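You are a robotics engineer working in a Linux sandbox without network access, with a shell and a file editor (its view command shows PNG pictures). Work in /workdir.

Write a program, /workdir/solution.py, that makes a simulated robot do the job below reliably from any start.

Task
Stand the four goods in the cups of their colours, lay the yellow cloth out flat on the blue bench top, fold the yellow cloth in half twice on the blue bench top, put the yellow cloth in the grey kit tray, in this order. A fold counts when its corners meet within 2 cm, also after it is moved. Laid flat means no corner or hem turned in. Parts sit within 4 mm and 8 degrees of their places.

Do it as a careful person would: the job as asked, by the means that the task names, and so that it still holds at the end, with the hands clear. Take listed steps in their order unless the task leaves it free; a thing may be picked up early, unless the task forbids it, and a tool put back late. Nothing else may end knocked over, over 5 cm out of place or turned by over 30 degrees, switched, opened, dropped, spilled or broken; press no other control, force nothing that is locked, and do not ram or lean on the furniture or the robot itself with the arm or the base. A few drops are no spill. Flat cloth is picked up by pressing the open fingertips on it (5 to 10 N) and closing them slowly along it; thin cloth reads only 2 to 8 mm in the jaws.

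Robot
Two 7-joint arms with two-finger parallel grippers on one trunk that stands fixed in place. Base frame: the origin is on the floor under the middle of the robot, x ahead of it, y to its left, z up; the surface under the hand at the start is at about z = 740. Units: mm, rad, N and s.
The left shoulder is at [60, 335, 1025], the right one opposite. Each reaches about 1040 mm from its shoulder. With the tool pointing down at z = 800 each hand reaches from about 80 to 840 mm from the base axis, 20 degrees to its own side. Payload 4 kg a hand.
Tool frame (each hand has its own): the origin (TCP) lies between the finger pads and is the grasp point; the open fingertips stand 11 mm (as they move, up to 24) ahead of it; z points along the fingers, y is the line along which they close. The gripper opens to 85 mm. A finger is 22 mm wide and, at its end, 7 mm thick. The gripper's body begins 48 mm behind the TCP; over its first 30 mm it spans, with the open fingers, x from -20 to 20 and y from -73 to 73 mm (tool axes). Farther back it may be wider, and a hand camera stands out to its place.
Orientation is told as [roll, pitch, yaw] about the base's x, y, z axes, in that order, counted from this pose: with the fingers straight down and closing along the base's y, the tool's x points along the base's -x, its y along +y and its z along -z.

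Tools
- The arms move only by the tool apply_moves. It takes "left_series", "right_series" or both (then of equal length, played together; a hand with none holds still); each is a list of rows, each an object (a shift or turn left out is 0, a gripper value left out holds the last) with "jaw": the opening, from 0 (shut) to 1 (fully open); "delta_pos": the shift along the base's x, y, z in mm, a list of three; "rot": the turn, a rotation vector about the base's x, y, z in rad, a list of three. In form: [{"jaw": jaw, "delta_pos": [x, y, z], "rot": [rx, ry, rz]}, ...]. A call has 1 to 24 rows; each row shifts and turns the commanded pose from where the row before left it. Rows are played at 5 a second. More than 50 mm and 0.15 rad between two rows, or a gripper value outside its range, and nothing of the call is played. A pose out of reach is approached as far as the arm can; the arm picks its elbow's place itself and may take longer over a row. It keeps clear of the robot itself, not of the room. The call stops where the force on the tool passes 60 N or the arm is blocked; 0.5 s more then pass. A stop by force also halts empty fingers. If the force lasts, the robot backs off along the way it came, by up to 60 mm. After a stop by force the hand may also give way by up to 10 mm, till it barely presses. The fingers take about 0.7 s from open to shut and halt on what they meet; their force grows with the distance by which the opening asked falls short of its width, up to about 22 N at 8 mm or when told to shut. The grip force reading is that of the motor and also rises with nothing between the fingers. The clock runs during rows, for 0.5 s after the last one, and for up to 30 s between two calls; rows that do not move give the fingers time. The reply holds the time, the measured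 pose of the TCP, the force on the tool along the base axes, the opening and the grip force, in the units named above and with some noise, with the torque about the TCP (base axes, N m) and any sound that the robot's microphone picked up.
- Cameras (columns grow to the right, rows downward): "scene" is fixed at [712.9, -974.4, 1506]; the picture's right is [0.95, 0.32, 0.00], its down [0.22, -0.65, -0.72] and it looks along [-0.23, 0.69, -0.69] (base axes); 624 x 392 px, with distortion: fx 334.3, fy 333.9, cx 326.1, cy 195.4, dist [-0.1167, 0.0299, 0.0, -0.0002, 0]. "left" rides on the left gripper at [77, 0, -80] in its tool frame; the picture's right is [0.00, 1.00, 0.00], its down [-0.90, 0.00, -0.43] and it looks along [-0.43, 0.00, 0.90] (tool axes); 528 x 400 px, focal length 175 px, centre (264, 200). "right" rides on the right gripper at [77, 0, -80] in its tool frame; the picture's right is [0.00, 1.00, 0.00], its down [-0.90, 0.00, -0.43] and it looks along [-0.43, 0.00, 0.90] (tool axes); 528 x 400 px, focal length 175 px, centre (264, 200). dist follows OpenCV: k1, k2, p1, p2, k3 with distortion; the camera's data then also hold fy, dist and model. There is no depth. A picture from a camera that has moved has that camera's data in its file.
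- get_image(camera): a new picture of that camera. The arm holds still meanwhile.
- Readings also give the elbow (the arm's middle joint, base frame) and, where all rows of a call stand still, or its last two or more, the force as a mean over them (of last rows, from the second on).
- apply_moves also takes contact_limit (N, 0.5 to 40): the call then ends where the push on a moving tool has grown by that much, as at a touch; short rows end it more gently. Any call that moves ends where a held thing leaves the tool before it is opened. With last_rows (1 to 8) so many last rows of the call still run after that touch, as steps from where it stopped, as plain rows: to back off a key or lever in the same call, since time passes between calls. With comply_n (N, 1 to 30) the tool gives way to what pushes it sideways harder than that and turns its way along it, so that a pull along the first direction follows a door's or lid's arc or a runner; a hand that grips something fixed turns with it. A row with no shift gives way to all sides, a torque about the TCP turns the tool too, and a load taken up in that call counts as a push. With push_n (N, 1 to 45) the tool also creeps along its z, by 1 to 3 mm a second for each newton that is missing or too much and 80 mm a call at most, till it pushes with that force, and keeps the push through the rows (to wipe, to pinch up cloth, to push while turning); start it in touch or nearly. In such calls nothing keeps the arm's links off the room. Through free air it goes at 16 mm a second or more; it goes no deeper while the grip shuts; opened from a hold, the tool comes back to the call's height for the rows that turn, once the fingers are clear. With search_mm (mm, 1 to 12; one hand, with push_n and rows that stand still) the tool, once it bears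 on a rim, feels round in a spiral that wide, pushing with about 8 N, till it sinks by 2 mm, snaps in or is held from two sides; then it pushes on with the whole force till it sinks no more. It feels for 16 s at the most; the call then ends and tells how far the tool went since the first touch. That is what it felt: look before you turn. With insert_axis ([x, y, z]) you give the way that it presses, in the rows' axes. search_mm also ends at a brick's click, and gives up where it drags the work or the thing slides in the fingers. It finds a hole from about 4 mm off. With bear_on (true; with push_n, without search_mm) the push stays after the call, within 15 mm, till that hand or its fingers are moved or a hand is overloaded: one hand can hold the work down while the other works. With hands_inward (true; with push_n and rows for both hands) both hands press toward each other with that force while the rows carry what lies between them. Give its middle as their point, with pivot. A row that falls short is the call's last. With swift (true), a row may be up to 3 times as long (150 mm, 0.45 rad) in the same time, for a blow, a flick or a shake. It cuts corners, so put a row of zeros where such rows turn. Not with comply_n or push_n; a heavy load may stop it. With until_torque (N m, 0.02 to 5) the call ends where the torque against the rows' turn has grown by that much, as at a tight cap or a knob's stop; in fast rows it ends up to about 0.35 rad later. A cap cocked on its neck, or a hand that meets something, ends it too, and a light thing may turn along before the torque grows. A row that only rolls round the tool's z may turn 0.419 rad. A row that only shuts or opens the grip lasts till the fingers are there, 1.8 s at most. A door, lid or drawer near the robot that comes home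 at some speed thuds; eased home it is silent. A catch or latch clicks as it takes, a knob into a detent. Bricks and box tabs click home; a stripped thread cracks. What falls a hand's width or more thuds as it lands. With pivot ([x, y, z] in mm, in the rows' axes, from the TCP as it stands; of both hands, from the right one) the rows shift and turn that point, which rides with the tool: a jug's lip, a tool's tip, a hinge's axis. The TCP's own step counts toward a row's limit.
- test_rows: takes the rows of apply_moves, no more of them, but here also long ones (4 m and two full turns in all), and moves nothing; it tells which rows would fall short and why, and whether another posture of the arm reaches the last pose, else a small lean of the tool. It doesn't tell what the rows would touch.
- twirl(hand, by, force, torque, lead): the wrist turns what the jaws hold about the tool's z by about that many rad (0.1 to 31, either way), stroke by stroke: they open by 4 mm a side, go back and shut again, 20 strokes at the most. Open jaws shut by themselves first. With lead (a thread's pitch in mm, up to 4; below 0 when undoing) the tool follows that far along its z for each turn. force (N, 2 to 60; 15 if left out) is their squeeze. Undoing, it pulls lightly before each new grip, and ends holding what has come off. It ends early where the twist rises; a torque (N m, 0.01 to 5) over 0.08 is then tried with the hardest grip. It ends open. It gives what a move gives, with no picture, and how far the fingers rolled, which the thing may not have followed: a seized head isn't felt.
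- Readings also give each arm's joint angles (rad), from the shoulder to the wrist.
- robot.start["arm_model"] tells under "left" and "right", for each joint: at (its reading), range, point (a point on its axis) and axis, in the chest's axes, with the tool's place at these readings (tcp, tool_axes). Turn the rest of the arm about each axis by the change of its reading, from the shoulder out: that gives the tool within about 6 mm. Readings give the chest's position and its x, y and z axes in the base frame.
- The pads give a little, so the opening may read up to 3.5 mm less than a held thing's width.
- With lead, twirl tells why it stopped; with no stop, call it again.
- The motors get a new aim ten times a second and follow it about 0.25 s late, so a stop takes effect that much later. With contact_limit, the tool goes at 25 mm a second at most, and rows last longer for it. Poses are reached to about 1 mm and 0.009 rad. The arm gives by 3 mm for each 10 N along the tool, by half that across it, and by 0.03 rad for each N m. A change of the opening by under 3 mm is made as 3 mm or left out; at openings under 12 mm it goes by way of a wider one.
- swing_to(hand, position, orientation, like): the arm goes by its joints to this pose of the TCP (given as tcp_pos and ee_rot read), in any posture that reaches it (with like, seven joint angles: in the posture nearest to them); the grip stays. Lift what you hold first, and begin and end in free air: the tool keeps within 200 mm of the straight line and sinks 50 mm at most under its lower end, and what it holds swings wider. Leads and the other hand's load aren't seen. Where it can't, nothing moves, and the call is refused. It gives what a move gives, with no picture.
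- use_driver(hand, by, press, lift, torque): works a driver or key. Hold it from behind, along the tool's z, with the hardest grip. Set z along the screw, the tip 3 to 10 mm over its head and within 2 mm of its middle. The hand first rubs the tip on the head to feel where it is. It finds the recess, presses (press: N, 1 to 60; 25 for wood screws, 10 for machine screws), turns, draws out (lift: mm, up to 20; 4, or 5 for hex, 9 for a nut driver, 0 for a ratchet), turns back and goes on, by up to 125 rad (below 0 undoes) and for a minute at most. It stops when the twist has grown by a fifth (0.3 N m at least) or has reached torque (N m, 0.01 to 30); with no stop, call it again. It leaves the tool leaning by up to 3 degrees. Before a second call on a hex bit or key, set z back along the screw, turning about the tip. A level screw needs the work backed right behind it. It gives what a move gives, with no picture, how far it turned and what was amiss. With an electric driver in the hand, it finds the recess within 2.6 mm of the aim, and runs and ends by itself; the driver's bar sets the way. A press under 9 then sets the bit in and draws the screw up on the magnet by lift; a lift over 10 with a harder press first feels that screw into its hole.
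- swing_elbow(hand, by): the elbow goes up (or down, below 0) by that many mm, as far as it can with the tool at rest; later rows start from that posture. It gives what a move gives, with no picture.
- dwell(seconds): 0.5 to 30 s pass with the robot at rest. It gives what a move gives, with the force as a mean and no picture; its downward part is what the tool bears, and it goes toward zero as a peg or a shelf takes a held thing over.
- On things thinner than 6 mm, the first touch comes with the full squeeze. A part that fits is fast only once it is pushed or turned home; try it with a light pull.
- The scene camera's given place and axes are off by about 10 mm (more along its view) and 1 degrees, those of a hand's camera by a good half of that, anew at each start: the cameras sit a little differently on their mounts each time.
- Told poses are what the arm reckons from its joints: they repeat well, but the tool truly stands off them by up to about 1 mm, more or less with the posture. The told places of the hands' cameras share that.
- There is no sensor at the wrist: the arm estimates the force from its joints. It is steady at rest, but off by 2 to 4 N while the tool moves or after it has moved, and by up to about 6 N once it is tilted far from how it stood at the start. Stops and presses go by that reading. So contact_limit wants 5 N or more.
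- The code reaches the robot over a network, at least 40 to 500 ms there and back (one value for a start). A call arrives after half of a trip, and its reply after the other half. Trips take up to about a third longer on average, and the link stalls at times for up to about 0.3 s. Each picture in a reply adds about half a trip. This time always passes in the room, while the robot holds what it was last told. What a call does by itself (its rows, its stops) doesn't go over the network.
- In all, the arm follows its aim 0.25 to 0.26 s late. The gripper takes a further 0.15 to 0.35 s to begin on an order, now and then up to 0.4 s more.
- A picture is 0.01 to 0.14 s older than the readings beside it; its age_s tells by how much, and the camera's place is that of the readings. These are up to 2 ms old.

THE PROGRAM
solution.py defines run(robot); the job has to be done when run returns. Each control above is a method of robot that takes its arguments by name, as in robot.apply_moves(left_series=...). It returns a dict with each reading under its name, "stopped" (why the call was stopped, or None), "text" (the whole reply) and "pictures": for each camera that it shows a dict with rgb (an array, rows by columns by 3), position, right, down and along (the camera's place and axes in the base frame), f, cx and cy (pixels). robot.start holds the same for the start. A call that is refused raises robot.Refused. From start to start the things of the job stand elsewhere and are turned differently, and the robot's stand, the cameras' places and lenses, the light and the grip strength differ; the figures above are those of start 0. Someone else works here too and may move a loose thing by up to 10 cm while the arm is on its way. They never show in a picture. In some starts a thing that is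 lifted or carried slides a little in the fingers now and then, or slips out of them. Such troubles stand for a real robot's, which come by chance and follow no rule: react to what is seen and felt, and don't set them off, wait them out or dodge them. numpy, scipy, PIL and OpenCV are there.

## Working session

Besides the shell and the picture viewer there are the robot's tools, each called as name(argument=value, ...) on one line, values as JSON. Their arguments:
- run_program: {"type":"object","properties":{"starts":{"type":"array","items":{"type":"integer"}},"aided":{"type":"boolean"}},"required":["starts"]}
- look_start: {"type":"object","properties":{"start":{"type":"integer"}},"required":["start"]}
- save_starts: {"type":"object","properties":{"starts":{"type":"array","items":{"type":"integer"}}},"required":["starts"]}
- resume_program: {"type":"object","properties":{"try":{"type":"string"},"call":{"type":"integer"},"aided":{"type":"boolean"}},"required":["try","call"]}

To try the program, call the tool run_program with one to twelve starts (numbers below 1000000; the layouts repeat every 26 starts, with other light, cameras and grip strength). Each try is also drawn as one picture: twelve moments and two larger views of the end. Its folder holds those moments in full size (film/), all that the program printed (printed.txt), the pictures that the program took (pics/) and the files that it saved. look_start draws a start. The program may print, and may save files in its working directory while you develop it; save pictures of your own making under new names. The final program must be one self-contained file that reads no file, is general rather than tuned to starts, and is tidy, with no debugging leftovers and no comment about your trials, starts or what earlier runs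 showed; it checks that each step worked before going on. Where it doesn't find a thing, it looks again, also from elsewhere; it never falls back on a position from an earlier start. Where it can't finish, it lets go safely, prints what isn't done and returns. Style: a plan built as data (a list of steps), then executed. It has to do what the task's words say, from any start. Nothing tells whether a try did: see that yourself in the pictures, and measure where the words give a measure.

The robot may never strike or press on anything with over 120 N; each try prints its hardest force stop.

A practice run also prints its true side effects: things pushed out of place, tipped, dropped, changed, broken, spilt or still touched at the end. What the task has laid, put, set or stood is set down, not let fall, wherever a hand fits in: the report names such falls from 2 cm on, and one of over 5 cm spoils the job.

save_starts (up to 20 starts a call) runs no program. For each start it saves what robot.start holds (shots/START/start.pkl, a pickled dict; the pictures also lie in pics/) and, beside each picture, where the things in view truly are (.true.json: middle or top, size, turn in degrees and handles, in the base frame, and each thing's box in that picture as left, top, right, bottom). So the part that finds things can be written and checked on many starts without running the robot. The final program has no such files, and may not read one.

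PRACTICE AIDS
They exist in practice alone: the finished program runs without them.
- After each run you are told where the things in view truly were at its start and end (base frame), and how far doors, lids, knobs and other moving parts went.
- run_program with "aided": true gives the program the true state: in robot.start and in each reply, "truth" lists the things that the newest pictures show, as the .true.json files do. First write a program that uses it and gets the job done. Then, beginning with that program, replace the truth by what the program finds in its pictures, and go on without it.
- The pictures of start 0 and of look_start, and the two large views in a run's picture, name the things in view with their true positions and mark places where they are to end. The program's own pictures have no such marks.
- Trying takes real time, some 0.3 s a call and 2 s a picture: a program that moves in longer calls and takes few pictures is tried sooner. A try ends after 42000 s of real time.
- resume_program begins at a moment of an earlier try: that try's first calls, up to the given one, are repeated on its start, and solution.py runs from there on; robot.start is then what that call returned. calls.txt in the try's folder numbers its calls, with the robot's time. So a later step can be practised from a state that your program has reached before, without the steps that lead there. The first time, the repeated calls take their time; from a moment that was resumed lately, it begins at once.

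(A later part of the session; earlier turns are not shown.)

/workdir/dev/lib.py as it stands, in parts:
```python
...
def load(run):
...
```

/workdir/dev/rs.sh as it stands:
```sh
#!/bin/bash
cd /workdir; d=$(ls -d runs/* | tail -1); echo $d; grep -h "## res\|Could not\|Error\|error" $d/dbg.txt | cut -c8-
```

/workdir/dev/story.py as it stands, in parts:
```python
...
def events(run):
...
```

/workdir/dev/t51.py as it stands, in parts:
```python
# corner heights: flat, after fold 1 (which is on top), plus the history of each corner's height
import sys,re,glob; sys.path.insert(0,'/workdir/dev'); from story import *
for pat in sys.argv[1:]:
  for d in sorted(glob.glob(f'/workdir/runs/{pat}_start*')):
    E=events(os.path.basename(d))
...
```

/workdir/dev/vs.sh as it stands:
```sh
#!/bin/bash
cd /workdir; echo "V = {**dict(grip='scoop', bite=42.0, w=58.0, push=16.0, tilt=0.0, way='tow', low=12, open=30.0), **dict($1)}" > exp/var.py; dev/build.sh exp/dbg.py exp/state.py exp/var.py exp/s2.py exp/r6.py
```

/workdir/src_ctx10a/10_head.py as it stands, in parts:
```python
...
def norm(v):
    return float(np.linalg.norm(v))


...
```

resume_program(try="040_start72", call=189, aided=true)

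```text
start 72: the program ran to its end; ended at 439 s after 14 calls; force stops 0; side effects: none; picture: runs/051_start72/film.png
truly, at the start (base frame, mm): teal spray bottle middle [552.0, -98.0, 794.0], turned 58.0 degrees; orange keyboard brush middle [649.0, -198.0, 779.0], turned 40.0 degrees; red air blower middle [716.0, -110.0, 796.0], turned -22.0 degrees; purple swab tube middle [446.0, -132.0, 786.0], turned 47.0 degrees; yellow cloth middle [496.0, 139.0, 764.0], its own corners [[451.0, 137.0, 741.0], [500.0, 55.0, 741.0], [439.0, 90.0, 762.0], [564.0, 252.0, 742.0]], 21% lying open; blue bench top top [605.0, -55.0, 740.0], turned -90.0 degrees; grey kit tray top [479.0, -345.0, 744.0], turned -90.0 degrees; grey kit tray middle [515.0, -345.0, 755.0], turned -90.0 degrees
truly, at the end (base frame, mm): teal spray bottle middle [622.0, -265.0, 798.0], turned 38.0 degrees; orange keyboard brush middle [622.0, -317.0, 783.0], turned 28.0 degrees; red air blower middle [622.0, -370.0, 800.0], turned 117.0 degrees; purple swab tube middle [622.0, -426.0, 790.0], turned 10.0 degrees; yellow cloth middle [476.0, -350.0, 749.0], its own corners [[547.0, -270.0, 752.0], [541.0, -276.0, 752.0], [555.0, -278.0, 755.0], [546.0, -271.0, 750.0]], 26% lying open; blue bench top top [605.0, -55.0, 740.0], turned -90.0 degrees; grey kit tray top [479.0, -345.0, 744.0], turned -90.0 degrees; grey kit tray middle [515.0, -345.0, 755.0], turned -90.0 degrees; red scrap tray middle [585.0, -820.0, 754.0], turned -90.0 degrees
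```

```bash
cd /workdir && dev/rs.sh
```

```text
runs/051_start72
start    w85.2 E14 (  4, -5, 7) ( -9, -0, 8) (  4, -1, 9) (  2,  7,14) top 22 at [ 40. 323.] F [-1. -1. -0.]
gripped  w 3.6 E14 (  4, -5, 5) ( -8,  1, 5) (  4, -2, 7) (  0,  7,11) top 33 at [ 43. 318.] F [ 0. -6. 19.]
raised   w 3.2 E18 (  3,  0, 4) ( -4, -2, 1) (  0, -6,11) (  0,  7,16) top 150 at [ 26. 128.] F [ 1. -1.  0.]
towed    w 3.2 E15 (  4, -0,12) (  2, -1,10) ( -1, -6,12) ( -5,  8,15) top 49 at [30. 80.] F [-1. -2.  0.]
low      w 3.2 E14 (  4,  0,12) (  2, -2,10) ( -1, -6,12) ( -5,  8,14) top 37 at [31. 78.] F [ 1. -1.  2.]
free     w30.4 E14 (  4, -0,12) (  3, -1,10) ( -2, -6,12) ( -4,  8,15) top 31 at [32. 71.] F [ 1. -1. -2.]
```

```bash
cd /workdir && cat > dev/t52.py <<'EOF'
import sys,re,glob; sys.path.insert(0,'/workdir/dev'); from story import *
H=[];N=[]
for pat in sys.argv[1:]:
  for d in sorted(glob.glob(f'/workdir/runs/{pat}_start*')):
    E=events(os.path.basename(d))
    for i,e in enumerate(E):
        if e['label']=='folded' and e['o'] and 0.45<e['o'].spread and e['c'] is not None and 'd' in e:
            k=max(j for j in range(i) if E[j]['kind']=='edge')
            if E[k-1]['c'] is None: continue
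            held=[int(np.argmin(np.linalg.norm(E[k-1]['c'][:,:2]-g[:2],axis=1))) for g in E[k]['grips'].values()]
            rest=[q for q in range(4) if q not in held]; o=held+rest
            if len(o)!=4: continue
            s=' '.join(E[j]['kind'][:3]+str((E[j]['c'][o,2]-740).astype(int)).replace('  ',' ').replace('[ ','[') for j in range(k,i) if E[j]['c'] is not None)
            print(d[-2:],s); z=E[i-1]['c'][o,2]-740; H+=list(z[:2]); N+=list(z[2:])
print('held',np.sort(H).astype(int)); print('not',np.sort(N).astype(int))
EOF
python dev/t52.py 048 027 | cut -c1-190
```

```text
76 edg[1 2 8 2] tow[1 3 8 3]
76 edg[1 1 1 1] tow[1 1 1 1] g[1 1 1 1]
77 edg[1 1 5 10] tow[2 1 3 8]
78 edg[1 1 1 7] tow[2 1 1 8]
78 edg[1 1 11 3] tow[1 1 12 9] g[1 1 11 4]
79 edg[1 1 6 7] tow[1 3 5 7] tow[1 1 6 8] g[1 1 6 7]
81 edg[9 2 13 1] tow[9 1 11 1] g[8 2 11 1] b[8 2 11 1]
82 edg[9 1 1 1] tow[8 2 1 1]
84 edg[1 1 1 20] tow[1 2 1 16] tow[1 3 2 14] tow[1 4 2 14] tow[1 3 2 14] g[1 4 1 11] b[1 4 2 12] g[1 3 1 12] tow[1 3 1 12] tow[1 3 1 12]
85 edg[1 12 1 3] tow[2 14 1 3] tow[3 13 1 3] g[3 11 1 3] b[3 11 1 3] g[3 11 1 3]
86 edg[1 1 1 10] tow[1 1 1 10] g[1 1 1 5]
86 edg[1 3 1 1] tow[1 3 1 1] tow[3 3 1 1] tow[3 4 1 2]
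87 edg[1 1 1 1] tow[1 1 1 1]
87 edg[2 4 9 2] tow[3 1 6 1]
64 edg[1 1 1 2] tow[1 4 1 3]
64 edg[10 6 2 1] tow[10 5 1 1] g[7 5 1 1] b[7 5 1 1]
65 edg[3 7 1 4] tow[5 10 1 7] tow[5 1 1 10] g[5 5 1 10] b[4 2 1 10] g[4 2 1 10] g[5 1 1 7]
66 edg[8 1 1 3] tow[6 1 1 3] g[6 1 1 3]
66 edg[16 1 8 8] tow[10 1 6 8] g[11 1 7 8] b[10 1 7 7] g[10 1 7 7]
67 edg[8 1 8 7] tow[15 1 7 4] g[10 1 7 4] b[5 1 7 5]
67 edg[1 8 7 8] tow[1 8 5 8] g[1 4 4 8]
69 edg[1 1 4 10] tow[2 1 5 10] tow[1 1 5 10] g[1 1 5 10] b[1 1 5 14]
70 edg[1 5 1 2] tow[1 14 1 4] g[1 10 1 4]
71 edg[1 1 10 1] tow[1 1 5 1] tow[1 1 5 1] g[10 1 5 6] g[7 1 5 7]
72 edg[1 1 1 13] tow[1 11 1 6]
72 edg[1 1 4 9] tow[1 1 4 8] tow[1 1 3 8] tow[1 1 3 9]
73 edg[1 1 6 1] tow[6 1 5 1] g[5 1 5 1]
73 edg[1 1 1 1] tow[1 2 1 1]
74 edg[1 7 2 1] tow[7 6 1 1] tow[11 6 1 1]
74 edg[1 1 10 1] tow[1 1 10 1] g[1 1 10 1]
75 edg[5 5 1 7]
75 edg[8 1 1 9] tow[11 4 1 9] tow[12 6 1 9] tow[12 4 2 8] g[12 3 2 8] b[12 3 2 8] g[7 4 7 8]
held [ 1  1  1  1  1  1  1  1  1  1  1  1  1  1  1  1  1  1  1  1  1  1  1  1  1  1  1  1  1  1  1  1  2  2  2  2  2  3  3  3  3  3  4  4  4  4  5  5  5  5  5  5  6  6  7  7  7  8  8 10 10 1
not [ 1  1  1  1  1  1  1  1  1  1  1  1  1  1  1  1  1  1  1  1  1  1  1  1  1  1  1  2  3  3  3  3  3  3  4  4  4  5  5  5  5  5  6  6  6  7  7  7  7  7  7  7  7  8  8  8  8  8  9 10 11 11
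```

```bash
cd /workdir; cat src/60_goods.py src/62_goods_plan.py src/64_goods_move.py
```

```text
# ---------------------------------------------------------------- keeping track of the tray and the goods

CARRIER = "right"


def in_cup(job, colour):
    return standing(GOODS[colour], job.tray.cup(colour), TRAY_FLOOR_Z)


def set_tray(job, tray):
    """Note where the tray is, along with the goods that stand in it."""
    job.tray = tray
    job.goods.update({colour: in_cup(job, colour) for colour in job.seated})


def see_tray(job, view, held=None):
    """Update the tray's place from a picture. Returns whether the cups were where they were expected."""
    placings = [in_cup(job, colour) for colour in job.seated] + ([held] if held else [])
    hidden = sum(silhouette(view, p._replace(foot=p.foot + UP * max(CUP_RIM_Z - p.foot[2], 0))) for p in placings)
    tray = refit_tray(view, job.tray, hidden)
    debug("tray", tray, job.tray)
    if tray:
        set_tray(job, tray)
    return bool(tray)


def find_tray(job):
    """Look at the tray from above and follow it if it has been shifted."""
    for z, twist in ((1000.0, 0.3), (930.0, 1.5), (1060.0, 0.9), (950.0, 2.8), (900.0, 0.3)):
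        middle = job.tray.point(CUP_ROW / 2, 0)
        view = job.look_from(CARRIER, viewpoint(CARRIER, middle, z, facing(CARRIER, middle, twist), 0.1))
        if see_tray(job, view):
            return
        set_tray(job, match_tray(view, job.tray) or job.tray)
        if see_tray(job, view):
            return
    raise Trouble("the tray was not found again")


def sight_of(job, view, colour):
    return Sight(view, GOODS[colour], job.bench, job.tray)


def shows_seated(job, view, colour):
    """Whether a picture from the side shows the good upright in its cup: by its body above the rim or,
    where little of that shows, by its colour filling the cup's mouth."""
    sight, cup = sight_of(job, view, colour), job.tray.cup(colour)
    if len(sight.pixels) >= 40:
        return sight.left_out(in_cup(job, colour), 2) < 0.1
    mouth = cup + CUPS[colour][1] * (0.25 * unit(view.eye[:2] - cup) + np.r_[0.15 * circle(6), 0.35 * circle(12)])
    return sample(view.mask(colour), view.project(at(mouth, CUP_RIM_Z))).mean() > 0.8


def examine(job, colour, place):
    """Look at a good from several sides to tell how it stands or lies."""
    sights = []
    poses = [viewpoint(CARRIER, place, TRAVEL_Z + 15, facing(CARRIER, place, twist)) for twist in (0.2, 1.4, 2.6, 3.8, 4.9)]
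    for pose in [pose for pose in poses if job.wall_gap(pose) > 15]:
        sights += filter(None, [sight_of(job, job.look_from(CARRIER, pose), colour)])
        placing = locate_good(sights) if len(sights) >= 3 else None
        if placing:
            debug("examined", placing.foot, placing.axis)
            floor = TRAY_FLOOR_Z if job.tray.distance(placing.foot) < 0 else BENCH_Z
            return standing(placing.good, placing.middle, floor) if placing.upright and placing.foot[2] < floor + 8 else placing
    return None


def find_goods(job, colours, views):
    """Note where these goods are: from the given pictures if they show them standing, else by searching
    the bench and examining what shows their colour."""
    job.lost |= set(colours)
    tours = itertools.chain(bench_tour(job), bench_tour(job, 900.0))
    patience = {colour: 2 for colour in colours}
    while views:
        for colour in job.lost & set(colours):
            sights = sorted(filter(None, (sight_of(job, view, colour) for view in views)), key=lambda s: -s.sure.sum())
            placing = next(filter(None, (spot_standing(sight, job.tray) for sight in sights[:2])), None)
            if sights and not placing and patience[colour]:
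                patience[colour] -= 1
                placing = examine(job, colour, sights[0].place())
            if placing:
                job.goods[colour] = placing
                job.lost.remove(colour)
        views = list(itertools.islice(tours, 1)) if job.lost & set(colours) else []


def check_cups(job):
    """Look at the row of cups from the side, note which goods stand in them, and find the others."""
    yaws = job.tray.yaw + np.array([-0.5, -0.15, 0.3, np.pi - 0.5, np.pi, np.pi + 0.5])
    poses = [Pose(at(job.tray.point(CUP_ROW, 0) - 70 * along(yaw), TRAVEL_Z + 20), tool(yaw), JAW_MAX) for yaw in yaws]
    seated = set()
    for pose in [pose for pose in poses if ease(CARRIER, pose.pos, pose.rot) > 0 and job.wall_gap(pose) > 15][:3]:
        view = job.look_from(CARRIER, pose)
        if not see_tray(job, view):
            find_tray(job)
        seated |= {colour for colour in GOODS if shows_seated(job, view, colour)}
        debug("check", seated)
        if job.seated <= seated:
            break
    job.seated = seated
    job.lost -= seated
    set_tray(job, job.tray)
    find_goods(job, set(GOODS) - seated, job.views[-3:])
# ---------------------------------------------------------------- planning how to move a good

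# A way to move a good: the hand's pose where it takes it and where it lets go, and whether that is the cup.
Transfer = namedtuple("Transfer", "placing pick put into_cup merit")


def wide(good):
    return 2 * girth(good) + 24


def ajar(good):
    return 2 * girth(good) + 9


def grip_height(good, pitch):
    """The lowest grip that keeps the fingertips above the cup's rim and the palm clear of the good's top."""
    for height in np.arange(good.grip[0], good.grip[1] + 1, 2.0):
        pose = Pose(UP * height, tool(0.0, pitch), 2 * girth(good))
        if hand_corners(pose)[:, 2].min() > 24 and hand_gap(pose, standing(good, [0, 0], 0.0).cloud(), slice(5)) > 4:
            return height
    return None


def pose_merit(job, pose, points, heap=()):
    """How safe and easy a pose is, along with the straight way up from it; 0 is the least to accept."""
    points = points[np.linalg.norm(points[:, :2] - pose.pos[:2], axis=1) < 230]
    high = pose._replace(pos=pose.pos + 90 * UP)
    merit = min(14.0, ease(CARRIER, pose.pos, pose.rot), ease(CARRIER, high.pos, high.rot))
    if merit >= 0:
        merit = min(merit, job.wall_gap(pose) - 15, hand_gap(pose, heap) + 4)
    for lift in (0, 25, 55):
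        if merit >= 0:
            merit = min(merit, hand_gap(pose._replace(pos=pose.pos + lift * UP), points) - 2.5)
    return merit


def best_yaw(job, pose, pivot, points, heap=()):
    """The pose turned about the upright line through pivot to its best yaw, as (merit, pose)."""
    spins = [turn(UP * (facing(CARRIER, pivot[:2], twist) - yaw_of(pose.rot))) for twist in np.arange(0.25, 5.2, 0.2)]
    poses = [Pose(pivot + spin @ (pose.pos - pivot), spin @ pose.rot, pose.jaw) for spin in spins]
    merits = [pose_merit(job, pose, points, heap) for pose in poses]
    best = max(range(len(poses)), key=lambda k: merits[k] - 0.05 * abs(k - 6) - 50 * (merits[k] < 0))
    return merits[best], poses[best]


def free_spot(job, good, near):
    """A bare place on the bench, within easy reach, to put a good on for a new grip."""
    bench = job.bench
    grid = np.stack(np.meshgrid(np.arange(max(bench.near + 90, 380), min(bench.far - 130, 660), 20.0),
                                np.arange(bench.right + 70, 80, 20.0)), -1).reshape(-1, 2)
    taken = np.concatenate([job.obstacles(good.colour), job.heap])[::3, :2]
    room = np.minimum(np.linalg.norm(grid[:, None] - taken, axis=2).min(1), job.tray.distance(grid))
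    return grid[np.argmax(np.minimum(room, 90) - 0.08 * np.linalg.norm(grid - near, axis=1))]


def upright_transfers(job, placing, spot, points):
    """Ways to take a standing good to its cup or, where that fails, to the spot."""
    good = placing.good
    for pitch in (0.0, 0.3, -0.3, 0.5, -0.5, 0.7, -0.7, 0.9, -0.9):
        height = grip_height(good, pitch)
        if height is None:
            continue
        hand = Pose(placing.point(height), tool(0.0, pitch), wide(good))
        pick_merit, pick = best_yaw(job, hand, hand.pos, points, job.heap)
        cost = 5 * abs(pitch) + 0.6 * (height - good.grip[0])
        for target, into_cup in ((in_cup(job, good.colour), True), (standing(good, spot), False)):
            hand = hand._replace(pos=target.point(height), jaw=ajar(good) if into_cup else wide(good))
            merit, put = best_yaw(job, hand, hand.pos, points, () if into_cup else job.heap)
            merit = min(0.4 * pick_merit, merit)
            yield Transfer(placing, pick, put, into_cup, merit - cost - 30 * (not into_cup) - 100 * (merit < 0))
            if merit >= 0 or pick_merit < 0:
                break


def fallen_transfers(job, placing, spot, points, roll):
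    """Ways to stand a fallen good up on the spot or, where the hand cannot lean enough, to lay it there,
    with the hand rolled about the good's axis by so much."""
    good, slope = placing.good, np.arcsin(placing.axis[2])
    floor = TRAY_FLOOR_Z if job.tray.distance(placing.middle) < 0 else BENCH_Z
    upward = unit(UP - placing.axis * placing.axis[2])
    for lean, way, opening in itertools.product((0.8, 0.55, 1.0, 0.3, 0.0, -0.4, -0.7), (1, -1), (wide(good), ajar(good) + 3)):
        rot = turn(roll * placing.axis) @ tool(heading(placing.axis) + (np.pi if way < 0 else 0.0), way * lean)
        corners = hand_corners(Pose(np.zeros(3), rot, 2 * girth(good)))
        start = placing.point(min(good.body[-1][0] - 12, 40.0))
        picks = [Pose(start - rot[:, 2] * ((corners @ upward).min() + dip) / (rot[:, 2] @ upward), rot, opening)
                 for dip in (13.0, 10.0, 7.5, 5.0)]
        picks = [(pose_merit(job, pick, points, job.heap) + 1.5, pick) for pick in picks
                 if pick.pos[2] + corners[:, 2].min() > floor + 2]
        if not picks:
            continue
        pick_merit, pick = next((entry for entry in picks if entry[0] >= 0), picks[-1])
        stands = lean + slope > 0.5
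        swing = turn(unit(np.cross(placing.axis, UP)) * (stands * np.pi / 2 - slope))
        rest = Placing(good, at(spot, BENCH_Z + girth(good) * (not stands)), swing @ placing.axis)
        hand = Pose(rest.foot + swing @ (pick.pos - placing.foot), swing @ rot, wide(good))
        merit, put = best_yaw(job, hand, rest.middle, points, job.heap) if pick_merit >= 0 else (pick_merit, hand)
        merit = min(merit, pick_merit, 4.0)
        cost = 30 + 20 * (not stands) + 5 * abs(lean + slope - 0.8) + (wide(good) - opening) / 4 + 10 * abs(roll)
        yield Transfer(placing, pick, put, False, merit - cost - 100 * (merit < 0))


def plan_transfer(job, placing):
    spot, points = free_spot(job, placing.good, placing.foot[:2]), job.obstacles(placing.good.colour)
    options = [Transfer(placing, None, None, False, -np.inf)]
    if placing.upright:
        options += upright_transfers(job, placing, spot, points)
    else:
        for roll in (0.0, 0.2, -0.2, 0.4, -0.4, 0.6, -0.6):
            options += fallen_transfers(job, placing, spot, points, roll)
            if max(option.merit for option in options) > -80:
                break
    return max(options, key=lambda option: option.merit)


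def segment_gaps(start, end, points):
    """Level distances from each of the points to each of the segments from start to end."""
    start, end = np.broadcast_arrays(np.atleast_2d(start), np.atleast_2d(end))
    way, offsets = (end - start)[:, None], points[:, :2] - start[:, None]
    share = np.clip((offsets * way).sum(2) / ((way ** 2).sum(2) + 1e-9), 0, 1)
    return np.linalg.norm(offsets - share[..., None] * way, axis=2)


def route(job, start, gates, points, room):
    """The short level way from start by one bend to one of the gates that leaves most room to the points,
    as (bend, gate)."""
    bends = np.stack(np.meshgrid(*[np.arange(-400.0, 401, 40)] * 2), -1).reshape(-1, 2) + start
    bends = bends[(job.bench.margins(bends).min(1) > min(job.bench.margins(start).min() - 1, 70))]
    wanted = np.minimum(room, np.linalg.norm(points[:, :2] - start, axis=1) - 1)
    options = []
    for gate in gates:
        gaps = np.minimum(segment_gaps(start, bends, points), segment_gaps(bends, gate, points))
        cost = (np.linalg.norm(bends - start, axis=1) + np.linalg.norm(bends - gate, axis=1)
                + 30 * np.max(wanted - gaps, axis=1, initial=0.0))
        options.append((cost.min(), bends[cost.argmin()], gate))
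    return min(options, key=lambda option: option[0])[1:]


def carry_path(job, held, transfer):
    """Poses, row by row, that carry the held good slowly and as low as what lies on its way allows, so that
    it stays upright if it slips. They end beside its cup, from where the camera sees that, or over its spot."""
    here, put = job.pose(CARRIER), transfer.put
    points = np.concatenate([job.obstacles(held.good.colour), job.heap])
    start, goal = held.middle[:2], held.carried(here, put)
    sides = sorted((transfer.into_cup * side * put.rot[:, 1] for side in (-80, 80)),
                   key=lambda side: -ease(CARRIER, put.pos + side + 45 * UP, put.rot))
    gates = [(goal.middle + side)[:2] for side in sides[:1 + (ease(CARRIER, put.pos + sides[1] + 45 * UP, put.rot) > -6)]]
    for foot_z in BENCH_Z + np.array([44.0, 70, 100, 135]):
        bend, gate = route(job, start, gates, points[points[:, 2] > foot_z - 10][::3], girth(held.good) + 32)
        first = here.pos + UP * max(foot_z - held.cloud()[:, 2].min(), 0.0)
        last = put.pos + UP * (foot_z - goal.cloud()[:, 2].min())
        first[2] = max(first[2], last[2])
        legs = [Pose(first), Pose(at(bend + here.pos[:2] - start, first[2]), put.rot if norm(bend - start) > norm(gate - bend) else None),
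                Pose(last + at(gate - goal.middle[:2], 0.0), put.rot), Pose(last)]
        legs = [{CARRIER: pose, "step": 13} for pose in legs]
        gap = 99.0
        for pose in job.arms.trace(legs)[CARRIER]:
            if norm((pose.pos - here.pos)[:2]) > 8 and norm((pose.pos - last)[:2]) > 8:
                near = points[np.linalg.norm(points[:, :2] - pose.pos[:2], axis=1) < 190]
                load = held.carried(here, pose).cloud()[::2]
                pose = pose._replace(jaw=here.jaw)
                gap = min(gap, hand_gap(pose, near), job.wall_gap(pose),
                          np.linalg.norm(near[::2, None] - load, axis=2).min(initial=99.0) - 1)
        debug("carry", foot_z, bend, gate, gap)
        if gap > 7:
            break
    return job.arms.trace(legs[:-1])[CARRIER][1:]
# ---------------------------------------------------------------- standing the goods in their cups

class Load:
    """A good in the fingers."""

    def __init__(self, job, placing):
        self.job, self.good, self.grip, self.gripped = job, placing.good, job.pose(CARRIER), placing
        self.slid = 0.0

    def at(self, pose=None):
        return self.gripped.carried(self.grip, pose or self.job.pose(CARRIER))

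    @property
    def held(self):
        return self.job.arms.opening(CARRIER) > girth(self.good)

    def check(self):
        """See whether the good has slid down in the fingers, and raise the hand by as much. Returns the picture."""
        job, placing = self.job, self.at()
        view = job.look(CARRIER)
        sight = sight_of(job, view, self.good.colour)
        if not self.held:
            raise Trouble("it slipped out of the fingers")
        if sight and placing.foot[2] > BENCH_Z:
            slides = np.arange(0.0, min(placing.foot[2] - BENCH_Z, 60.0), 2.0)
            misfits = np.array([sight.misfit(placing._replace(foot=placing.foot - slide * UP)) for slide in slides])
            slide = slides[np.argmin(misfits + 0.0015 * slides)]
            debug("slide", slide, misfits[0], misfits.min(), job.arms.opening(CARRIER))
            if slide > 6:
                self.gripped = placing._replace(foot=placing.foot - slide * UP).carried(job.pose(CARRIER), self.grip)
                self.slid += slide
                job.go({CARRIER: Pose(job.arms.pos(CARRIER) + slide * UP), "step": 13})
        return view

    def lower(self, floor):
        """Lower the good until it bears on something. Returns how far above the floor it then seems to be."""
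        def gap():
            return self.at().cloud()[:, 2].min() - floor

        for _ in range(3):
            before = gap()
            touched = self.job.arms.move({CARRIER: Pose(self.job.arms.pos(CARRIER) - UP * (before + 6)), "step": 5},
                                         contact_limit=6.0)
            if not self.held:
                raise Trouble("it slipped out of the fingers")
            if gap() < 3 or not touched or before - gap() < 1.5:
                break
        return gap()


def take(job, transfer):
    """Close in on the good, checking its place on the way, and grip it. Returns None if it was not there."""
    placing, pick = transfer.placing, transfer.pick
    good = placing.good
    stations = [above(pick), pick]
    if placing.upright and pick.rot[2, 0] > 0.1:
        # Pitched like this, the camera would look straight down on the good's head and miss its body.
        rot = tool(yaw_of(pick.rot))
        stations.insert(0, drawn_in(CARRIER, above(Pose(pick.pos + 25 * rot[:, 0], rot, pick.jaw))))
    view = job.look_from(CARRIER, stations[0])
    for index in range(len(stations)):
        view = job.look(CARRIER) if index else view
        seen = refit_good(sight_of(job, view, good.colour), placing)
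        debug("seen", seen and seen.foot, bare_share(view, placing))
        if seen and norm(seen.middle - placing.middle) < 7 and seen.axis @ placing.axis > 0.99:
            if abs(unit(view.eye - placing.middle) @ placing.axis) < 0.96:
                stations = [station._replace(pos=station.pos + seen.middle - placing.middle) for station in stations]
                placing = seen
        elif seen or bare_share(view, placing) > 0.25:
            job.go(job.rise(CARRIER))
            find_goods(job, [good.colour], [view])
            return None
        goal = stations[min(index + 1, len(stations) - 1)]
        if norm(goal.pos - job.arms.pos(CARRIER)) > 1.2:
            job.go({CARRIER: Pose(at(goal.pos, max(job.arms.pos(CARRIER)[2], goal.pos[2])), goal.rot)},
                   {CARRIER: goal, "step": 25}, {})
    job.go({CARRIER: Pose(jaw=2 * girth(good) + 6)}, {CARRIER: Pose(jaw=0.0), "rows": 3})
    here = job.pose(CARRIER)
    closing = here.rot[:, 1]
    load = Load(job, Placing(good, placing.foot - closing * (closing @ (placing.foot - here.pos)),
                             unit(placing.axis - closing * (closing @ placing.axis))))
    if not load.held:
        raise Trouble("the fingers missed it")
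    return load


def carry(job, load, transfer):
    """Take the load to where its transfer nearly ends, checking it before it crosses the tray's wall.
    Returns the picture from there."""
    path = carry_path(job, load.at(), transfer)
    distances = np.array([job.tray.distance(load.at(pose).middle) for pose in path])
    wall = int(np.argmax(distances < girth(load.good) + 22))
    for part in filter(None, (path[:wall], path[wall:])):
        job.go(*({CARRIER: pose._replace(pos=pose.pos + load.slid * UP)} for pose in part), {})
        view = load.check()
    return view


def put_down(job, load, transfer):
    """Carry the load to where the transfer ends and set it down there."""
    view = carry(job, load, transfer)
    if not transfer.into_cup:
        load.lower(BENCH_Z)
        return
    if not see_tray(job, view, load.at()):
        raise Trouble("the cups are not where they were")
    here = job.pose(CARRIER)
    rot = turn(np.cross(load.at().axis, UP)) @ here.rot
    shift = in_cup(job, load.good.colour).point(34.0) - load.at(Pose(here.pos, rot)).foot
    job.go({CARRIER: Pose(here.pos + at(shift, max(shift[2], 0.0)), rot), "step": 13}, {CARRIER: Pose(here.pos + shift), "step": 13}, {})
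    gap = load.lower(TRAY_FLOOR_Z)
    debug("gap", gap, job.arms.force(CARRIER))
    if 7 < gap < 30:
        job.arms.move({CARRIER: Pose(), "rows": 3}, push_n=6.0, search_mm=5.0, insert_axis=[0.0, 0.0, -1.0])
        gap = load.at().foot[2] - TRAY_FLOOR_Z
        debug("searched", gap)
    if gap > 15:
        raise Trouble("it does not go into its cup")


def put_back(job, load):
    """Set a good that is still in the fingers down where it was taken."""
    here, grip = job.pose(CARRIER), load.grip
    high = max(here.pos[2] + 100, grip.pos[2] + load.slid + 150)
    floor = load.gripped.cloud()[:, 2].min() + load.slid
    job.go({CARRIER: Pose(at(here.pos, high)), "step": 20}, {CARRIER: Pose(at(grip.pos, high), grip.rot), "step": 20},
           {CARRIER: Pose(grip.pos + (load.slid + 55) * UP), "step": 20})
    load.lower(floor)


def let_go(job, opening):
    """Open the fingers, gently at first, and lift the hand away."""
    job.go({CARRIER: Pose(jaw=min(job.arms.opening(CARRIER) + 12, opening)), "rows": 3}, {CARRIER: Pose(jaw=opening), "rows": 2})
    job.go({**job.rise(CARRIER), "step": 30})


def free_carrier(job):
    """Set down a good that is still in the fingers, where it was taken or else where it is, and lift the hand away."""
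    load, job.load = job.load, None
    for set_down in (put_back, lambda *_: load.lower(BENCH_Z)):
        with contextlib.suppress(Trouble):
            if load and load.held:
                set_down(job, load)
            break
    with contextlib.suppress(Trouble):
        let_go(job, wide(load.good) if load else min(job.arms.opening(CARRIER) + 12, JAW_MAX))
    job.unwind()


def move_good(job, transfer):
    """Carry out a transfer; after a mishap, free the hand and look where things are."""
    good = transfer.placing.good
    try:
        job.load = take(job, transfer)
        if job.load:
            debug("held", job.load.at().foot, job.load.grip.jaw)
            put_down(job, job.load, transfer)
            job.goods[good.colour], job.load = job.load.at(), None
            let_go(job, transfer.put.jaw)
            if transfer.into_cup:
                job.seated.add(good.colour)
            else:
                find_goods(job, [good.colour], [job.look(CARRIER)])
    except Trouble as trouble:
        note(f"The {good.name} needs another try: {trouble}.")
        free_carrier(job)
        check_cups(job)


def stand_goods(job):
    """Stand every good in its cup, shortest first where the others leave room for it."""
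    job.go({"left": job.resting("left")})
    find_goods(job, set(GOODS) - job.seated, job.views[-8:])
    fruitless = 0
    for _ in range(14):
        transfers = []
        waiting = [colour for colour in GOODS if colour not in job.lost | job.seated]
        # A good that lies about may be in the others' way, so it comes first.
        for colour in sorted(waiting, key=lambda colour: job.goods[colour].upright):
            transfers.append(plan_transfer(job, job.goods[colour]))
            if transfers[-1].merit > -80:
                break
        transfer = max(transfers, key=lambda option: option.merit, default=None)
        if transfer and transfer.merit > -145:
            debug("plan", transfer.placing.good.colour, transfer.placing.foot, transfer.placing.axis, transfer.into_cup, transfer.merit, transfer.pick.pos, transfer.pick.rot[:, 2], yaw_of(transfer.pick.rot), yaw_of(transfer.put.rot))
            move_good(job, transfer)
        else:
            check_cups(job)
            fruitless += 1
            if len(job.seated) == len(GOODS):
                return
            if fruitless > 2:
                break
    raise Trouble("not in its cup: " + ", ".join(GOODS[colour].name for colour in GOODS if colour not in job.seated))
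```

```bash
cd /workdir && sed -n '15,/goods failed/p' runs/048_start82/dbg.txt | cut -c1-170 | head -90
```

```text
## Done: find the bench and the tray.
15 t22.3 mv14  l[399, 304, 1080] w85.3 F[1, -2, 1] e333 
    plan orange [ 657.34 -189.76  740.  ] [0. 0. 1.] True 3.91 [ 657.34 -189.76  790.  ] [ 0.  0. -1.] -1.21 -1.42
16 t27.2 mv17  r[658, -189, 897] w46.4 F[0, -1, 1] e-265 
17 get_image {'camera': 'right'}
    seen [ 659.14 -191.22  740.  ] 0.01
18 t29.8 mv7  r[659, -191, 789] w46.4 F[1, 0, 1] e-256 
19 get_image {'camera': 'right'}
    seen [ 658.45 -189.43  740.  ] 0.05
20 t31.6 mv3  r[659, -190, 791] w46.4 F[1, -1, -2] e-257 
21 t33.8 mv4  r[659, -190, 790] w23.2 F[1, -1, -2] e-257 
    held [ 658.93 -189.25  740.  ] 23.20
    carry 784.00 [ 658.87 -189.27] [ 749.49 -303.54] 13.12
22 t36.0 mv7  r[666, -199, 834] w23.2 F[0, 0, -2] e-266 
23 get_image {'camera': 'right'}
    slide 0.00 0.03 0.03 23.20
24 t39.6 mv12  r[750, -304, 835] w23.2 F[1, -1, 0] e-318 
25 get_image {'camera': 'right'}
    slide 0.00 0.03 0.03 23.20
    tray [ 565.1  -345.53    0.  ] [ 564.46 -344.86    0.  ]
26 t42.7 mv9  r[672, -316, 828] w23.2 F[0, -2, 0] e-323 
27 t45.3 mv8 {'contact_limit': 6.0} r[672, -316, 794] w23.2 F[1, 0, 2] e-323 stopped in row 8 (right hand): the force on the tool changed by as much as was asked; the com
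    gap -0.13 [1.  0.3 1.7]
28 t47.5 mv5  r[672, -316, 794] w31.3 F[1, 0, 2] e-323 
29 t49.0 mv4  r[672, -317, 899] w31.3 F[1, 0, -1] e-327 
    plan purple [ 408.54 -172.48  740.  ] [0. 0. 1.] True 5.60 [ 408.54 -172.48  794.  ] [ 0.  0. -1.] -1.01 -1.60
30 t52.2 mv10  r[408, -173, 896] w51.3 F[0, 0, 0] e-287 
31 get_image {'camera': 'right'}
    seen [ 408.89 -171.7   740.  ] 0.00
32 t54.9 mv7  r[409, -172, 794] w51.3 F[1, 1, 0] e-252 
33 get_image {'camera': 'right'}
    seen [ 409.6  -171.56  740.  ] 0.00
34 t57.8 mv4  r[410, -172, 794] w31.3 F[1, 1, 0] e-252 
    held [ 409.37 -171.7   740.  ] 31.30
    carry 784.00 [ 409.44 -171.66] [ 591.13 -424.31] 13.03
35 t60.2 mv8  r[424, -193, 838] w31.3 F[-1, 2, 0] e-281 
36 get_image {'camera': 'right'}
    slide 0.00 0.00 0.00 31.30
37 t66.0 mv23  r[592, -424, 837] w30.7 F[-1, 0, 0] e-377 
38 get_image {'camera': 'right'}
    slide 0.00 0.01 0.01 30.70
    tray [ 565.03 -345.3     0.  ] [ 565.1  -345.53    0.  ]
39 t69.0 mv9  r[671, -427, 832] w30.7 F[1, -1, 0] e-380 
40 t71.8 mv9 {'contact_limit': 6.0} r[671, -427, 797] w30.7 F[2, 0, 0] e-382 stopped in row 9 (right hand): the force on the tool changed by as much as was asked; the com
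    gap -0.45 [ 1.7 -0.4 -0.4]
41 t74.2 mv5  r[671, -427, 797] w36.0 F[2, 0, -1] e-382 
42 t75.8 mv4  r[670, -426, 898] w36.0 F[0, -1, -2] e-379 
    plan teal [ 597.97 -150.63  740.  ] [0. 0. 1.] True 3.20 [ 597.97 -150.63  806.  ] [ 0.  0. -1.] -1.12 -1.34
43 t78.8 mv9  r[598, -151, 894] w57.1 F[0, -1, 0] e-256 
44 get_image {'camera': 'right'}
    seen [ 598.87 -151.88  740.  ] 0.00
45 t81.2 mv6  r[600, -152, 806] w57.1 F[1, 1, 2] e-247 
46 get_image {'camera': 'right'}
    seen [ 599.34 -152.19  740.  ] 0.00
47 t83.8 mv4  r[600, -153, 807] w32.5 F[0, 2, 2] e-249 
    held [ 599.39 -152.17  740.  ] 32.50
    carry 784.00 [ 599.32 -152.21] [ 593.03 -284.32] 13.04
48 t86.4 mv9  r[597, -188, 850] w32.5 F[0, 1, -2] e-273 
49 get_image {'camera': 'right'}
    slide 0.00 0.00 0.00 32.50
50 t89.2 mv9  r[593, -284, 850] w0.0 F[2, 0, 0] e-316 stopped in row 9 (right hand): the held thing left the tool; the commanded pose is now the measured one
## The spray bottle needs another try: stopped in row 9 (right hand): the held thing left the tool; the commanded pose is now the measured one.
51 t92.2 mv5  r[592, -284, 851] w56.8 F[2, 0, 0] e-316 
52 t93.3 mv2  r[592, -284, 895] w56.8 F[0, 1, -2] e-318 
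53 t95.9 mv9  r[610, -311, 894] w84.7 F[-1, 0, -1] e-364 
54 get_image {'camera': 'right'}
    tray [ 564.94 -344.77   -0.  ] [ 565.03 -345.3     0.  ]
    check {'orange', 'purple'}
    plan teal [ 599.34 -152.19  740.  ] [0. 0. 1.] True 3.20 [ 599.34 -152.19  806.  ] [ 0.  0. -1.] -1.12 -1.34
55 t99.3 mv8  r[599, -152, 895] w56.8 F[-1, 0, 0] e-258 
56 get_image {'camera': 'right'}
    seen [ 542.7  -308.25  740.  ] 1.00
57 t100.7 mv1  r[599, -152, 895] w56.8 F[-2, 0, 0] e-259 
    plan teal [ 543.21 -304.73  744.  ] [0. 0. 1.] True 3.20 [ 543.21 -304.73  810.  ] [ 0.  0. -1.] -1.39 -1.34
58 t103.5 mv7  r[544, -305, 895] w56.8 F[1, 0, -1] e-327 
59 get_image {'camera': 'right'}
    seen [ 542.89 -303.64  744.  ] 0.00
60 t105.9 mv6  r[543, -303, 810] w56.8 F[0, 0, -1] e-323 
61 get_image {'camera': 'right'}
    seen [ 543.04 -303.05  744.  ] 0.03
62 t108.5 mv4  r[543, -303, 810] w0.0 F[0, 0, 0] e-323 
## The spray bottle needs another try: the fingers missed it.
63 t110.7 mv5  r[543, -303, 810] w11.9 F[0, 0, 0] e-323 
64 t112.1 mv3  r[542, -304, 900] w11.9 F[2, -1, 0] e-328 
65 t114.8 mv10  r[610, -310, 895] w85.3 F[1, 0, 0] e-363 
66 get_image {'camera': 'right'}
    tray [ 565.18 -344.66    0.  ] [ 564.94 -344.77   -0.  ]
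    check {'orange', 'purple'}
    plan teal [ 543.04 -303.05  744.  ] [0. 0. 1.] True 3.20 [ 543.04 -303.05  810.  ] [ 0.  0. -1.] -1.38 -1.34
67 t118.9 mv10  r[544, -304, 895] w57.1 F[1, 1, 0] e-326 
```

```bash
cd /workdir && cat src/45_goods_seen.py; cat dev/show.py; python dev/show.py 4 0.75 048_start82 54 56 59 61; python - <<'EOF'
import pickle
L=pickle.load(open('/workdir/runs/048_start82/log.pkl','rb'))
for i in (54,56,61): print([t for t in L[i][1]['truth'] if 'spray' in t['name']])
EOF
```

```text
# ---------------------------------------------------------------- finding the goods

# Turned shapes as (height, radius): the coloured body, then the head above it, which is light (1) or
# dark (-1). grip: least and greatest height of the TCP above the foot.
Good = namedtuple("Good", "name colour body head tone grip")
GOODS = {good.colour: good for good in (
    Good("keyboard brush", "orange", [(0, 10.2), (2, 11.2), (42, 11.2)], [(42, 11.0), (52, 11.0), (74, 12.0)], -1, (50, 54)),
    Good("swab tube", "purple", [(0, 13.0), (2, 13.5), (78, 13.5)], [(78, 14.5), (92, 14.5)], 1, (54, 62)),
    Good("spray bottle", "teal", [(0, 14.5), (2, 16.6), (68, 16.6), (75, 14.2), (80, 10.5)],
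         [(80, 10.0), (93, 10.0), (94, 7.0), (109, 7.0)], 1, (62, 70)),
    Good("air blower", "red", [(0, 16.0), (8, 19.4), (20, 20.4), (40, 20.4), (52, 18.0), (60, 14.5), (66, 7.4)],
         [(66, 6.0), (112, 1.6)], -1, (48, 70)))}


class Placing(namedtuple("Placing", "good foot axis")):
    """A good in space: the middle of its foot and the direction from there to its top."""

    @property
    def upright(self):
        return self.axis[2] > 0.95

    @property
    def middle(self):
        return self.point(self.good.body[-1][0] / 2)

    def point(self, height):
        return self.foot + np.multiply.outer(height, self.axis)

    def surface(self, profile, count=28):
        heights, radii = np.array(profile, float).T
        first = unit(np.cross(self.axis, UP if abs(self.axis[2]) < 0.7 else [1.0, 0.0, 0.0]))
        ring = circle(count) @ np.array([first, np.cross(self.axis, first)])
        return (self.point(heights)[:, None] + radii[:, None, None] * ring).reshape(-1, 3)

    def cloud(self):
        """Points all over the good."""
        heights, radii = np.array(self.good.body + self.good.head, float).T
        levels = np.linspace(0, heights[-1], int(heights[-1] / 8) + 2)
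        return self.surface(list(zip(levels, np.interp(levels, heights, radii))), 12)

    def carried(self, before, after):
        """Where the good is once the hand that holds it has gone from one pose to another."""
        change = after.rot @ before.rot.T
        return Placing(self.good, after.pos + change @ (self.foot - before.pos), change @ self.axis)


def girth(good):
    return max(radius for _, radius in good.body)


def standing(good, xy, floor=BENCH_Z):
    return Placing(good, at(xy, floor), UP)


def leaning(good, middle, yaw, slope):
    axis = at(along(yaw) * np.cos(slope), np.sin(slope))
    return Placing(good, middle - axis * good.body[-1][0] / 2, axis)


def hull_distance(corners, points):
    """Signed distance in pixels from points to the convex hull of corners, below 0 inside it."""
    hull = corners[cv2.convexHull(corners.astype(np.float32), returnPoints=False)[:, 0]]
    sides = np.roll(hull, -1, 0) - hull
    normals = np.stack([sides[:, 1], -sides[:, 0]], 1) / (np.linalg.norm(sides, axis=1, keepdims=True) + 1e-9)
    return (points @ normals.T - (normals * hull).sum(1)).max(1)


def silhouette(view, placing):
    shape = view.fill(placing.surface(placing.good.body))
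    for part in zip(placing.good.head, placing.good.head[1:]):
        shape |= view.fill(placing.surface(part))
    return shape


def bare_share(view, placing):
    """The share of a placing's silhouette that shows bare bench."""
    core = cv2.erode(silhouette(view, placing), disc(1)) > 0
    return float(view.mask("blue")[core].mean()) if core.any() else 1.0


class Sight:
    """What one picture shows of a good's coloured body, leaving out the cup of the same colour."""

    def __init__(self, view, good, bench, tray):
        self.view, self.good = view, good
        cup = tray.cup(good.colour) + circle(24) * (CUPS[good.colour][1] + 3)
        cup = view.fill(np.array([at(cup, TRAY_FLOOR_Z), at(cup, CUP_RIM_Z)]), 2)
        mask = cv2.morphologyEx(view.mask(good.colour) & ~cup, cv2.MORPH_OPEN, np.ones((3, 3), np.uint8))
        off = bench.margins(view.on_level(np.stack([columns, rows], 1), BENCH_Z + 30)).min(1) < -45
        mask[rows[off], columns[off]] = 0
        if mask.any():
            labels = cv2.connectedComponents(cv2.dilate(mask, disc(16)))[1]
            mask &= labels == np.bincount(labels[mask > 0]).argmax()
        self.mask, self.pixels = mask > 0, np.argwhere(mask)[:, ::-1]
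        self.outline, normals = view.outline(mask)
        # Only where the ground shows beyond it is the outline surely the body's own and not a label's.
        beyond = self.outline + 3.5 * normals
        self.sure = sample(view.mask("blue"), beyond) > 0.5
        if self.sure.sum() < 0.25 * len(beyond):
            self.sure |= sample(view.backdrop & ~cup, beyond) > 0.5

    def __bool__(self):
        return len(self.pixels) >= 25 and len(self.outline) >= 12

    def place(self):
        return self.view.on_level(self.pixels.mean(0), BENCH_Z + 25)

    def errors(self, placing):
        distance = hull_distance(self.view.project(placing.surface(self.good.body)), self.outline)
        return np.where(self.sure | (distance > 0), distance, 0.05 * distance)

    def left_out(self, placing, grow=1):
        """The share of the body's pixels that lie outside a placing."""
        return 1 - self.view.fill(placing.surface(self.good.body), grow)[self.mask].mean()

    def misfit(self, placing):
        return self.left_out(placing) + bare_share(self.view, placing)

    def head_tone(self, placing):
        """How well the picture's brightness at a placing's head suits the good's head."""
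        heights = np.linspace(self.good.head[0][0] + 5, self.good.head[-1][0] - 4, 6)
        return self.good.tone * sample(self.view.hsv[..., 2], self.view.project(placing.point(heights))).mean()


def fit_outlines(sights, build, guess, spread):
    """Fit the placing build(params) to the outlines in one or more pictures."""
    params, spread = np.array(guess, float), np.array(spread, float)
    for scale in (4.0, 0.6):
        params = least_squares(lambda p: np.concatenate([s.errors(build(p)) for s in sights] + [(p - guess) / spread]),
                               params, loss="cauchy", f_scale=scale, x_scale=spread, max_nfev=15).x
    return build(params)


def refit_good(sight, placing):
    """The placing shifted and turned on its level to suit a picture, or None if it does not suit it."""
    def build(params):
        spin = turn(UP * params[2])
        return Placing(placing.good, placing.middle + at(params, 0.0) + spin @ (placing.foot - placing.middle), spin @ placing.axis)

    if not sight:
        return None
    placing = fit_outlines([sight], build, np.zeros(3), [60.0, 60.0, 1.0])
    return placing if sight.misfit(placing) < 0.16 else None


def spot_standing(sight, tray):
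    floor = TRAY_FLOOR_Z if tray.distance(sight.place()) < 0 else BENCH_Z
    return refit_good(sight, standing(sight.good, sight.place(), floor))


def locate_good(sights):
    """The good in any attitude, from pictures taken from several sides; or None."""
    good, first = sights[0].good, max(sights, key=lambda sight: len(sight.pixels))
    rays = [unit(at(sight.place(), BENCH_Z + 25) - sight.view.eye) for sight in sights]
    planes = [np.eye(3) - np.outer(ray, ray) for ray in rays]
    middle = np.linalg.solve(sum(planes), sum(plane @ sight.view.eye for plane, sight in zip(planes, sights)))
    middle[2] = np.clip(middle[2], BENCH_Z + girth(good), BENCH_Z + 70)
    yaw = heading(np.linalg.eigh(np.cov(first.view.on_level(first.pixels, middle[2]).T))[1][:, 1])
    options = []
    for way, slope in ((0.0, 0.0), (np.pi, 0.0), (0.0, 0.7), (np.pi, 0.7), (0.0, np.pi / 2)):
        placing = fit_outlines(sights, lambda p: leaning(good, p[:3], *p[3:]), np.r_[middle, yaw + way, slope],
                               [30.0, 30.0, 15.0, 0.7, 0.3])
        misfit = np.mean([sight.misfit(placing) for sight in sights])
        spread = np.mean(np.concatenate([np.minimum(np.abs(sight.errors(placing)), 3.0)[sight.sure] for sight in sights] + [[0.0]]))
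        options.append((misfit + 0.05 * spread - 0.4 * np.mean([sight.head_tone(placing) for sight in sights]), misfit, placing))
    _, misfit, placing = min(options, key=lambda option: option[0])
    return placing if misfit < 0.25 else None
# usage: show.py run cols scale i1 i2 ...  (call numbers of get_image)
import sys; sys.path.insert(0,'/workdir/dev'); from lib import *
ims=[]
cols,sc=int(sys.argv[1]),float(sys.argv[2])
for a in sys.argv[3:]:
    if '_' in a: L,cams,V=load(a); run=a; continue
    for v in V:
        if v.i==int(a):
            im=bgr(v); cv2.putText(im,f'{run} #{v.i} {v.hand}',(4,14),0,0.5,(255,255,255),1); ims.append(im)
tile(ims,cols,sc=sc)
[{'name': 'teal spray bottle', 'centre': [534.0, -340.0, 761.0], 'size': [34.0, 34.0, 109.0], 'yaw': 166.0, 'tilt': 90, 'foot_top_z': [740.0, 783.0]}]
[{'name': 'teal spray bottle', 'centre': [534.0, -340.0, 761.0], 'size': [34.0, 34.0, 109.0], 'yaw': 166.0, 'tilt': 90, 'foot_top_z': [740.0, 783.0]}]
[{'name': 'teal spray bottle', 'centre': [534.0, -340.0, 761.0], 'size': [34.0, 34.0, 109.0], 'yaw': 166.0, 'tilt': 90, 'foot_top_z': [740.0, 783.0]}]
```

View /workdir/view/a.png

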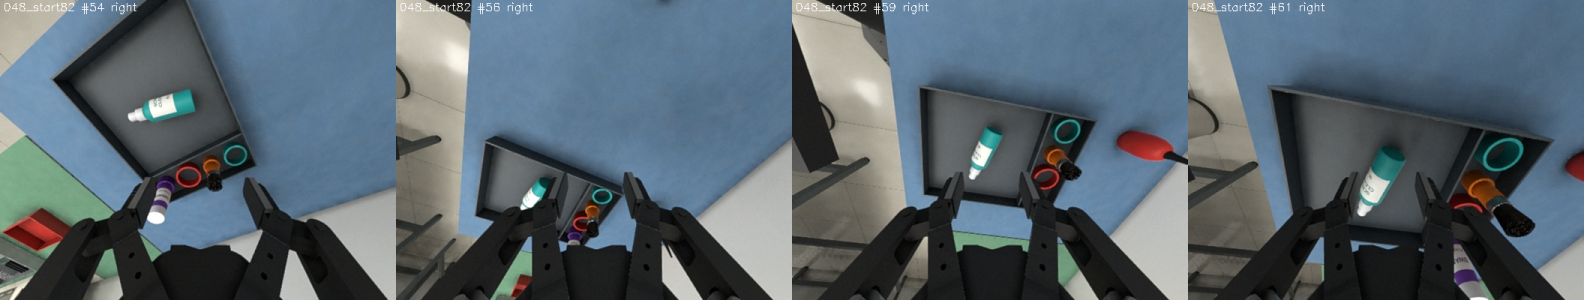

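```bash
cd /workdir && for s in 85 87; do echo == $s; grep -n -B14 -A8 "does not go into" runs/048_start$s/dbg.txt | cut -c1-150 | grep -v get_image| head -22; done; python - <<'EOF'
import pickle
for s in (80,85,87):
    L=pickle.load(open(f'/workdir/runs/048_start{s}/log.pkl','rb')); last=None; out=[]
    for i,e in enumerate(L):
        y=[(t['centre'][:2],t['yaw']) for t in e[1].get('truth') or [] if 'kit tray' in t['name'] and 'centre' in t][-1:]
        if y and y!=last: out.append((i,*map(int,y[0][0]),int(y[0][1]))); last=y
    print(s,out)
EOF
```

```text
== 85
107-    carry 784.00 [ 633.03 -105.42] [ 642.13 -227.83] 13.12
108-72 t116.5 mv11  r[673, -46, 852] w38.8 F[0, -2, -2] e-245 
110-    slide 0.00 0.00 0.00 38.80
111-74 t120.7 mv17  r[642, -227, 851] w38.8 F[-1, -1, -1] e-361 
113-    slide 0.00 0.02 0.02 38.80
114-    tray [ 614.81 -195.97   -0.  ] [ 615.65 -196.73    0.01]
115-76 t123.5 mv9  r[721, -220, 846] w38.8 F[-1, -2, 0] e-344 
116-77 t125.0 mv8 {'contact_limit': 6.0} r[721, -220, 834] w38.8 F[-2, -2, 0] e-345 stopped in row 4 (right hand): the force on the tool changed by as
117-78 t126.1 mv6 {'contact_limit': 6.0} r[722, -220, 834] w38.8 F[-1, -4, -1] e-344 stopped in row 3 (right hand): the force on the tool changed by a
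118-    gap 21.94 [-1.1 -3.7 -0.6]
119-79 t143.3 mv3 {'push_n': 6.0, 'search_mm': 5.0, 'insert_axis': [0.0, 0.0, -1.0]} r[720, -225, 834] w38.8 F[2, -2, 7] e-348 
120-    searched 22.01
121:## The air blower needs another try: it does not go into its cup.
122-80 t146.7 mv13  r[715, -113, 952] w38.8 F[-2, -4, -3] e-283 
123-81 t149.7 mv12  r[711, 16, 857] w38.8 F[-1, -1, 1] e-206 
124-82 t153.2 mv12 {'contact_limit': 6.0} r[712, 16, 808] w38.8 F[-2, -2, 2] e-206 stopped in row 12 (right hand): the force on the tool changed by as
125-83 t155.6 mv5  r[711, 16, 808] w65.5 F[-2, -2, 0] e-206 
126-84 t156.8 mv3  r[712, 16, 895] w65.5 F[-3, -1, -2] e-208 
127-85 t159.8 mv12  r[658, -162, 896] w85.0 F[-1, -2, 0] e-284 
129-    tray None [ 614.81 -195.97   -0.  ]
== 87
48-    seen [ 440.94 -121.12  740.  ] 0.00
49-36 t52.6 mv4  r[441, -122, 794] w31.7 F[1, 0, -1] e-247 
50-    held [ 440.67 -121.32  740.  ] 31.70
51-    carry 784.00 [ 440.51 -121.44] [ 491.27 -421.23] 13.05
52-37 t55.6 mv12  r[453, -198, 838] w31.7 F[0, 1, -1] e-299 
54-    slide 0.00 0.00 0.00 31.70
55-39 t60.1 mv19  r[492, -422, 838] w31.7 F[2, -2, -2] e-394 
57-    slide 0.00 0.00 0.00 31.70
58-    tray [ 464.64 -345.49    0.  ] [ 465.17 -345.27   -0.  ]
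59-41 t62.8 mv9  r[571, -426, 839] w29.1 F[-4, -2, 11] e-396 
60-42 t63.8 mv10 {'contact_limit': 6.0} r[571, -426, 839] w28.8 F[-1, -2, -2] e-395 stopped in row 2 (right hand): the force on the tool changed by as
61-    gap 40.66 [-1.  -2.1 -1.9]
62:## The swab tube needs another try: it does not go into its cup.
63-43 t67.2 mv14  r[510, -283, 944] w28.8 F[-1, -2, -3] e-340 
64-44 t68.8 mv14  r[472, -193, 945] w0.0 F[2, -1, -2] e-316 stopped in row 6 (right hand): the held thing left the tool; the commanded pose is now the
65-45 t71.4 mv5  r[472, -193, 944] w50.9 F[2, -1, -2] e-316 
66-46 t72.2 mv1  r[472, -193, 944] w50.9 F[2, -1, -2] e-316 
67-47 t74.3 mv8  r[509, -312, 895] w84.8 F[1, -1, -3] e-385 
69-    tray None [ 464.64 -345.49    0.  ]
70-49 t76.3 mv6  r[505, -340, 1000] w84.8 F[0, -2, -4] e-401 
80 [(0, 515, -295, -90), (227, 514, -294, -90)]
85 [(0, 615, -195, -90), (39, 615, -196, -90), (76, 640, -190, -87), (77, 641, -189, -87), (103, 641, -190, -87)]
87 [(0, 465, -345, -90), (41, 505, -354, -84), (89, 506, -358, -84)]
```

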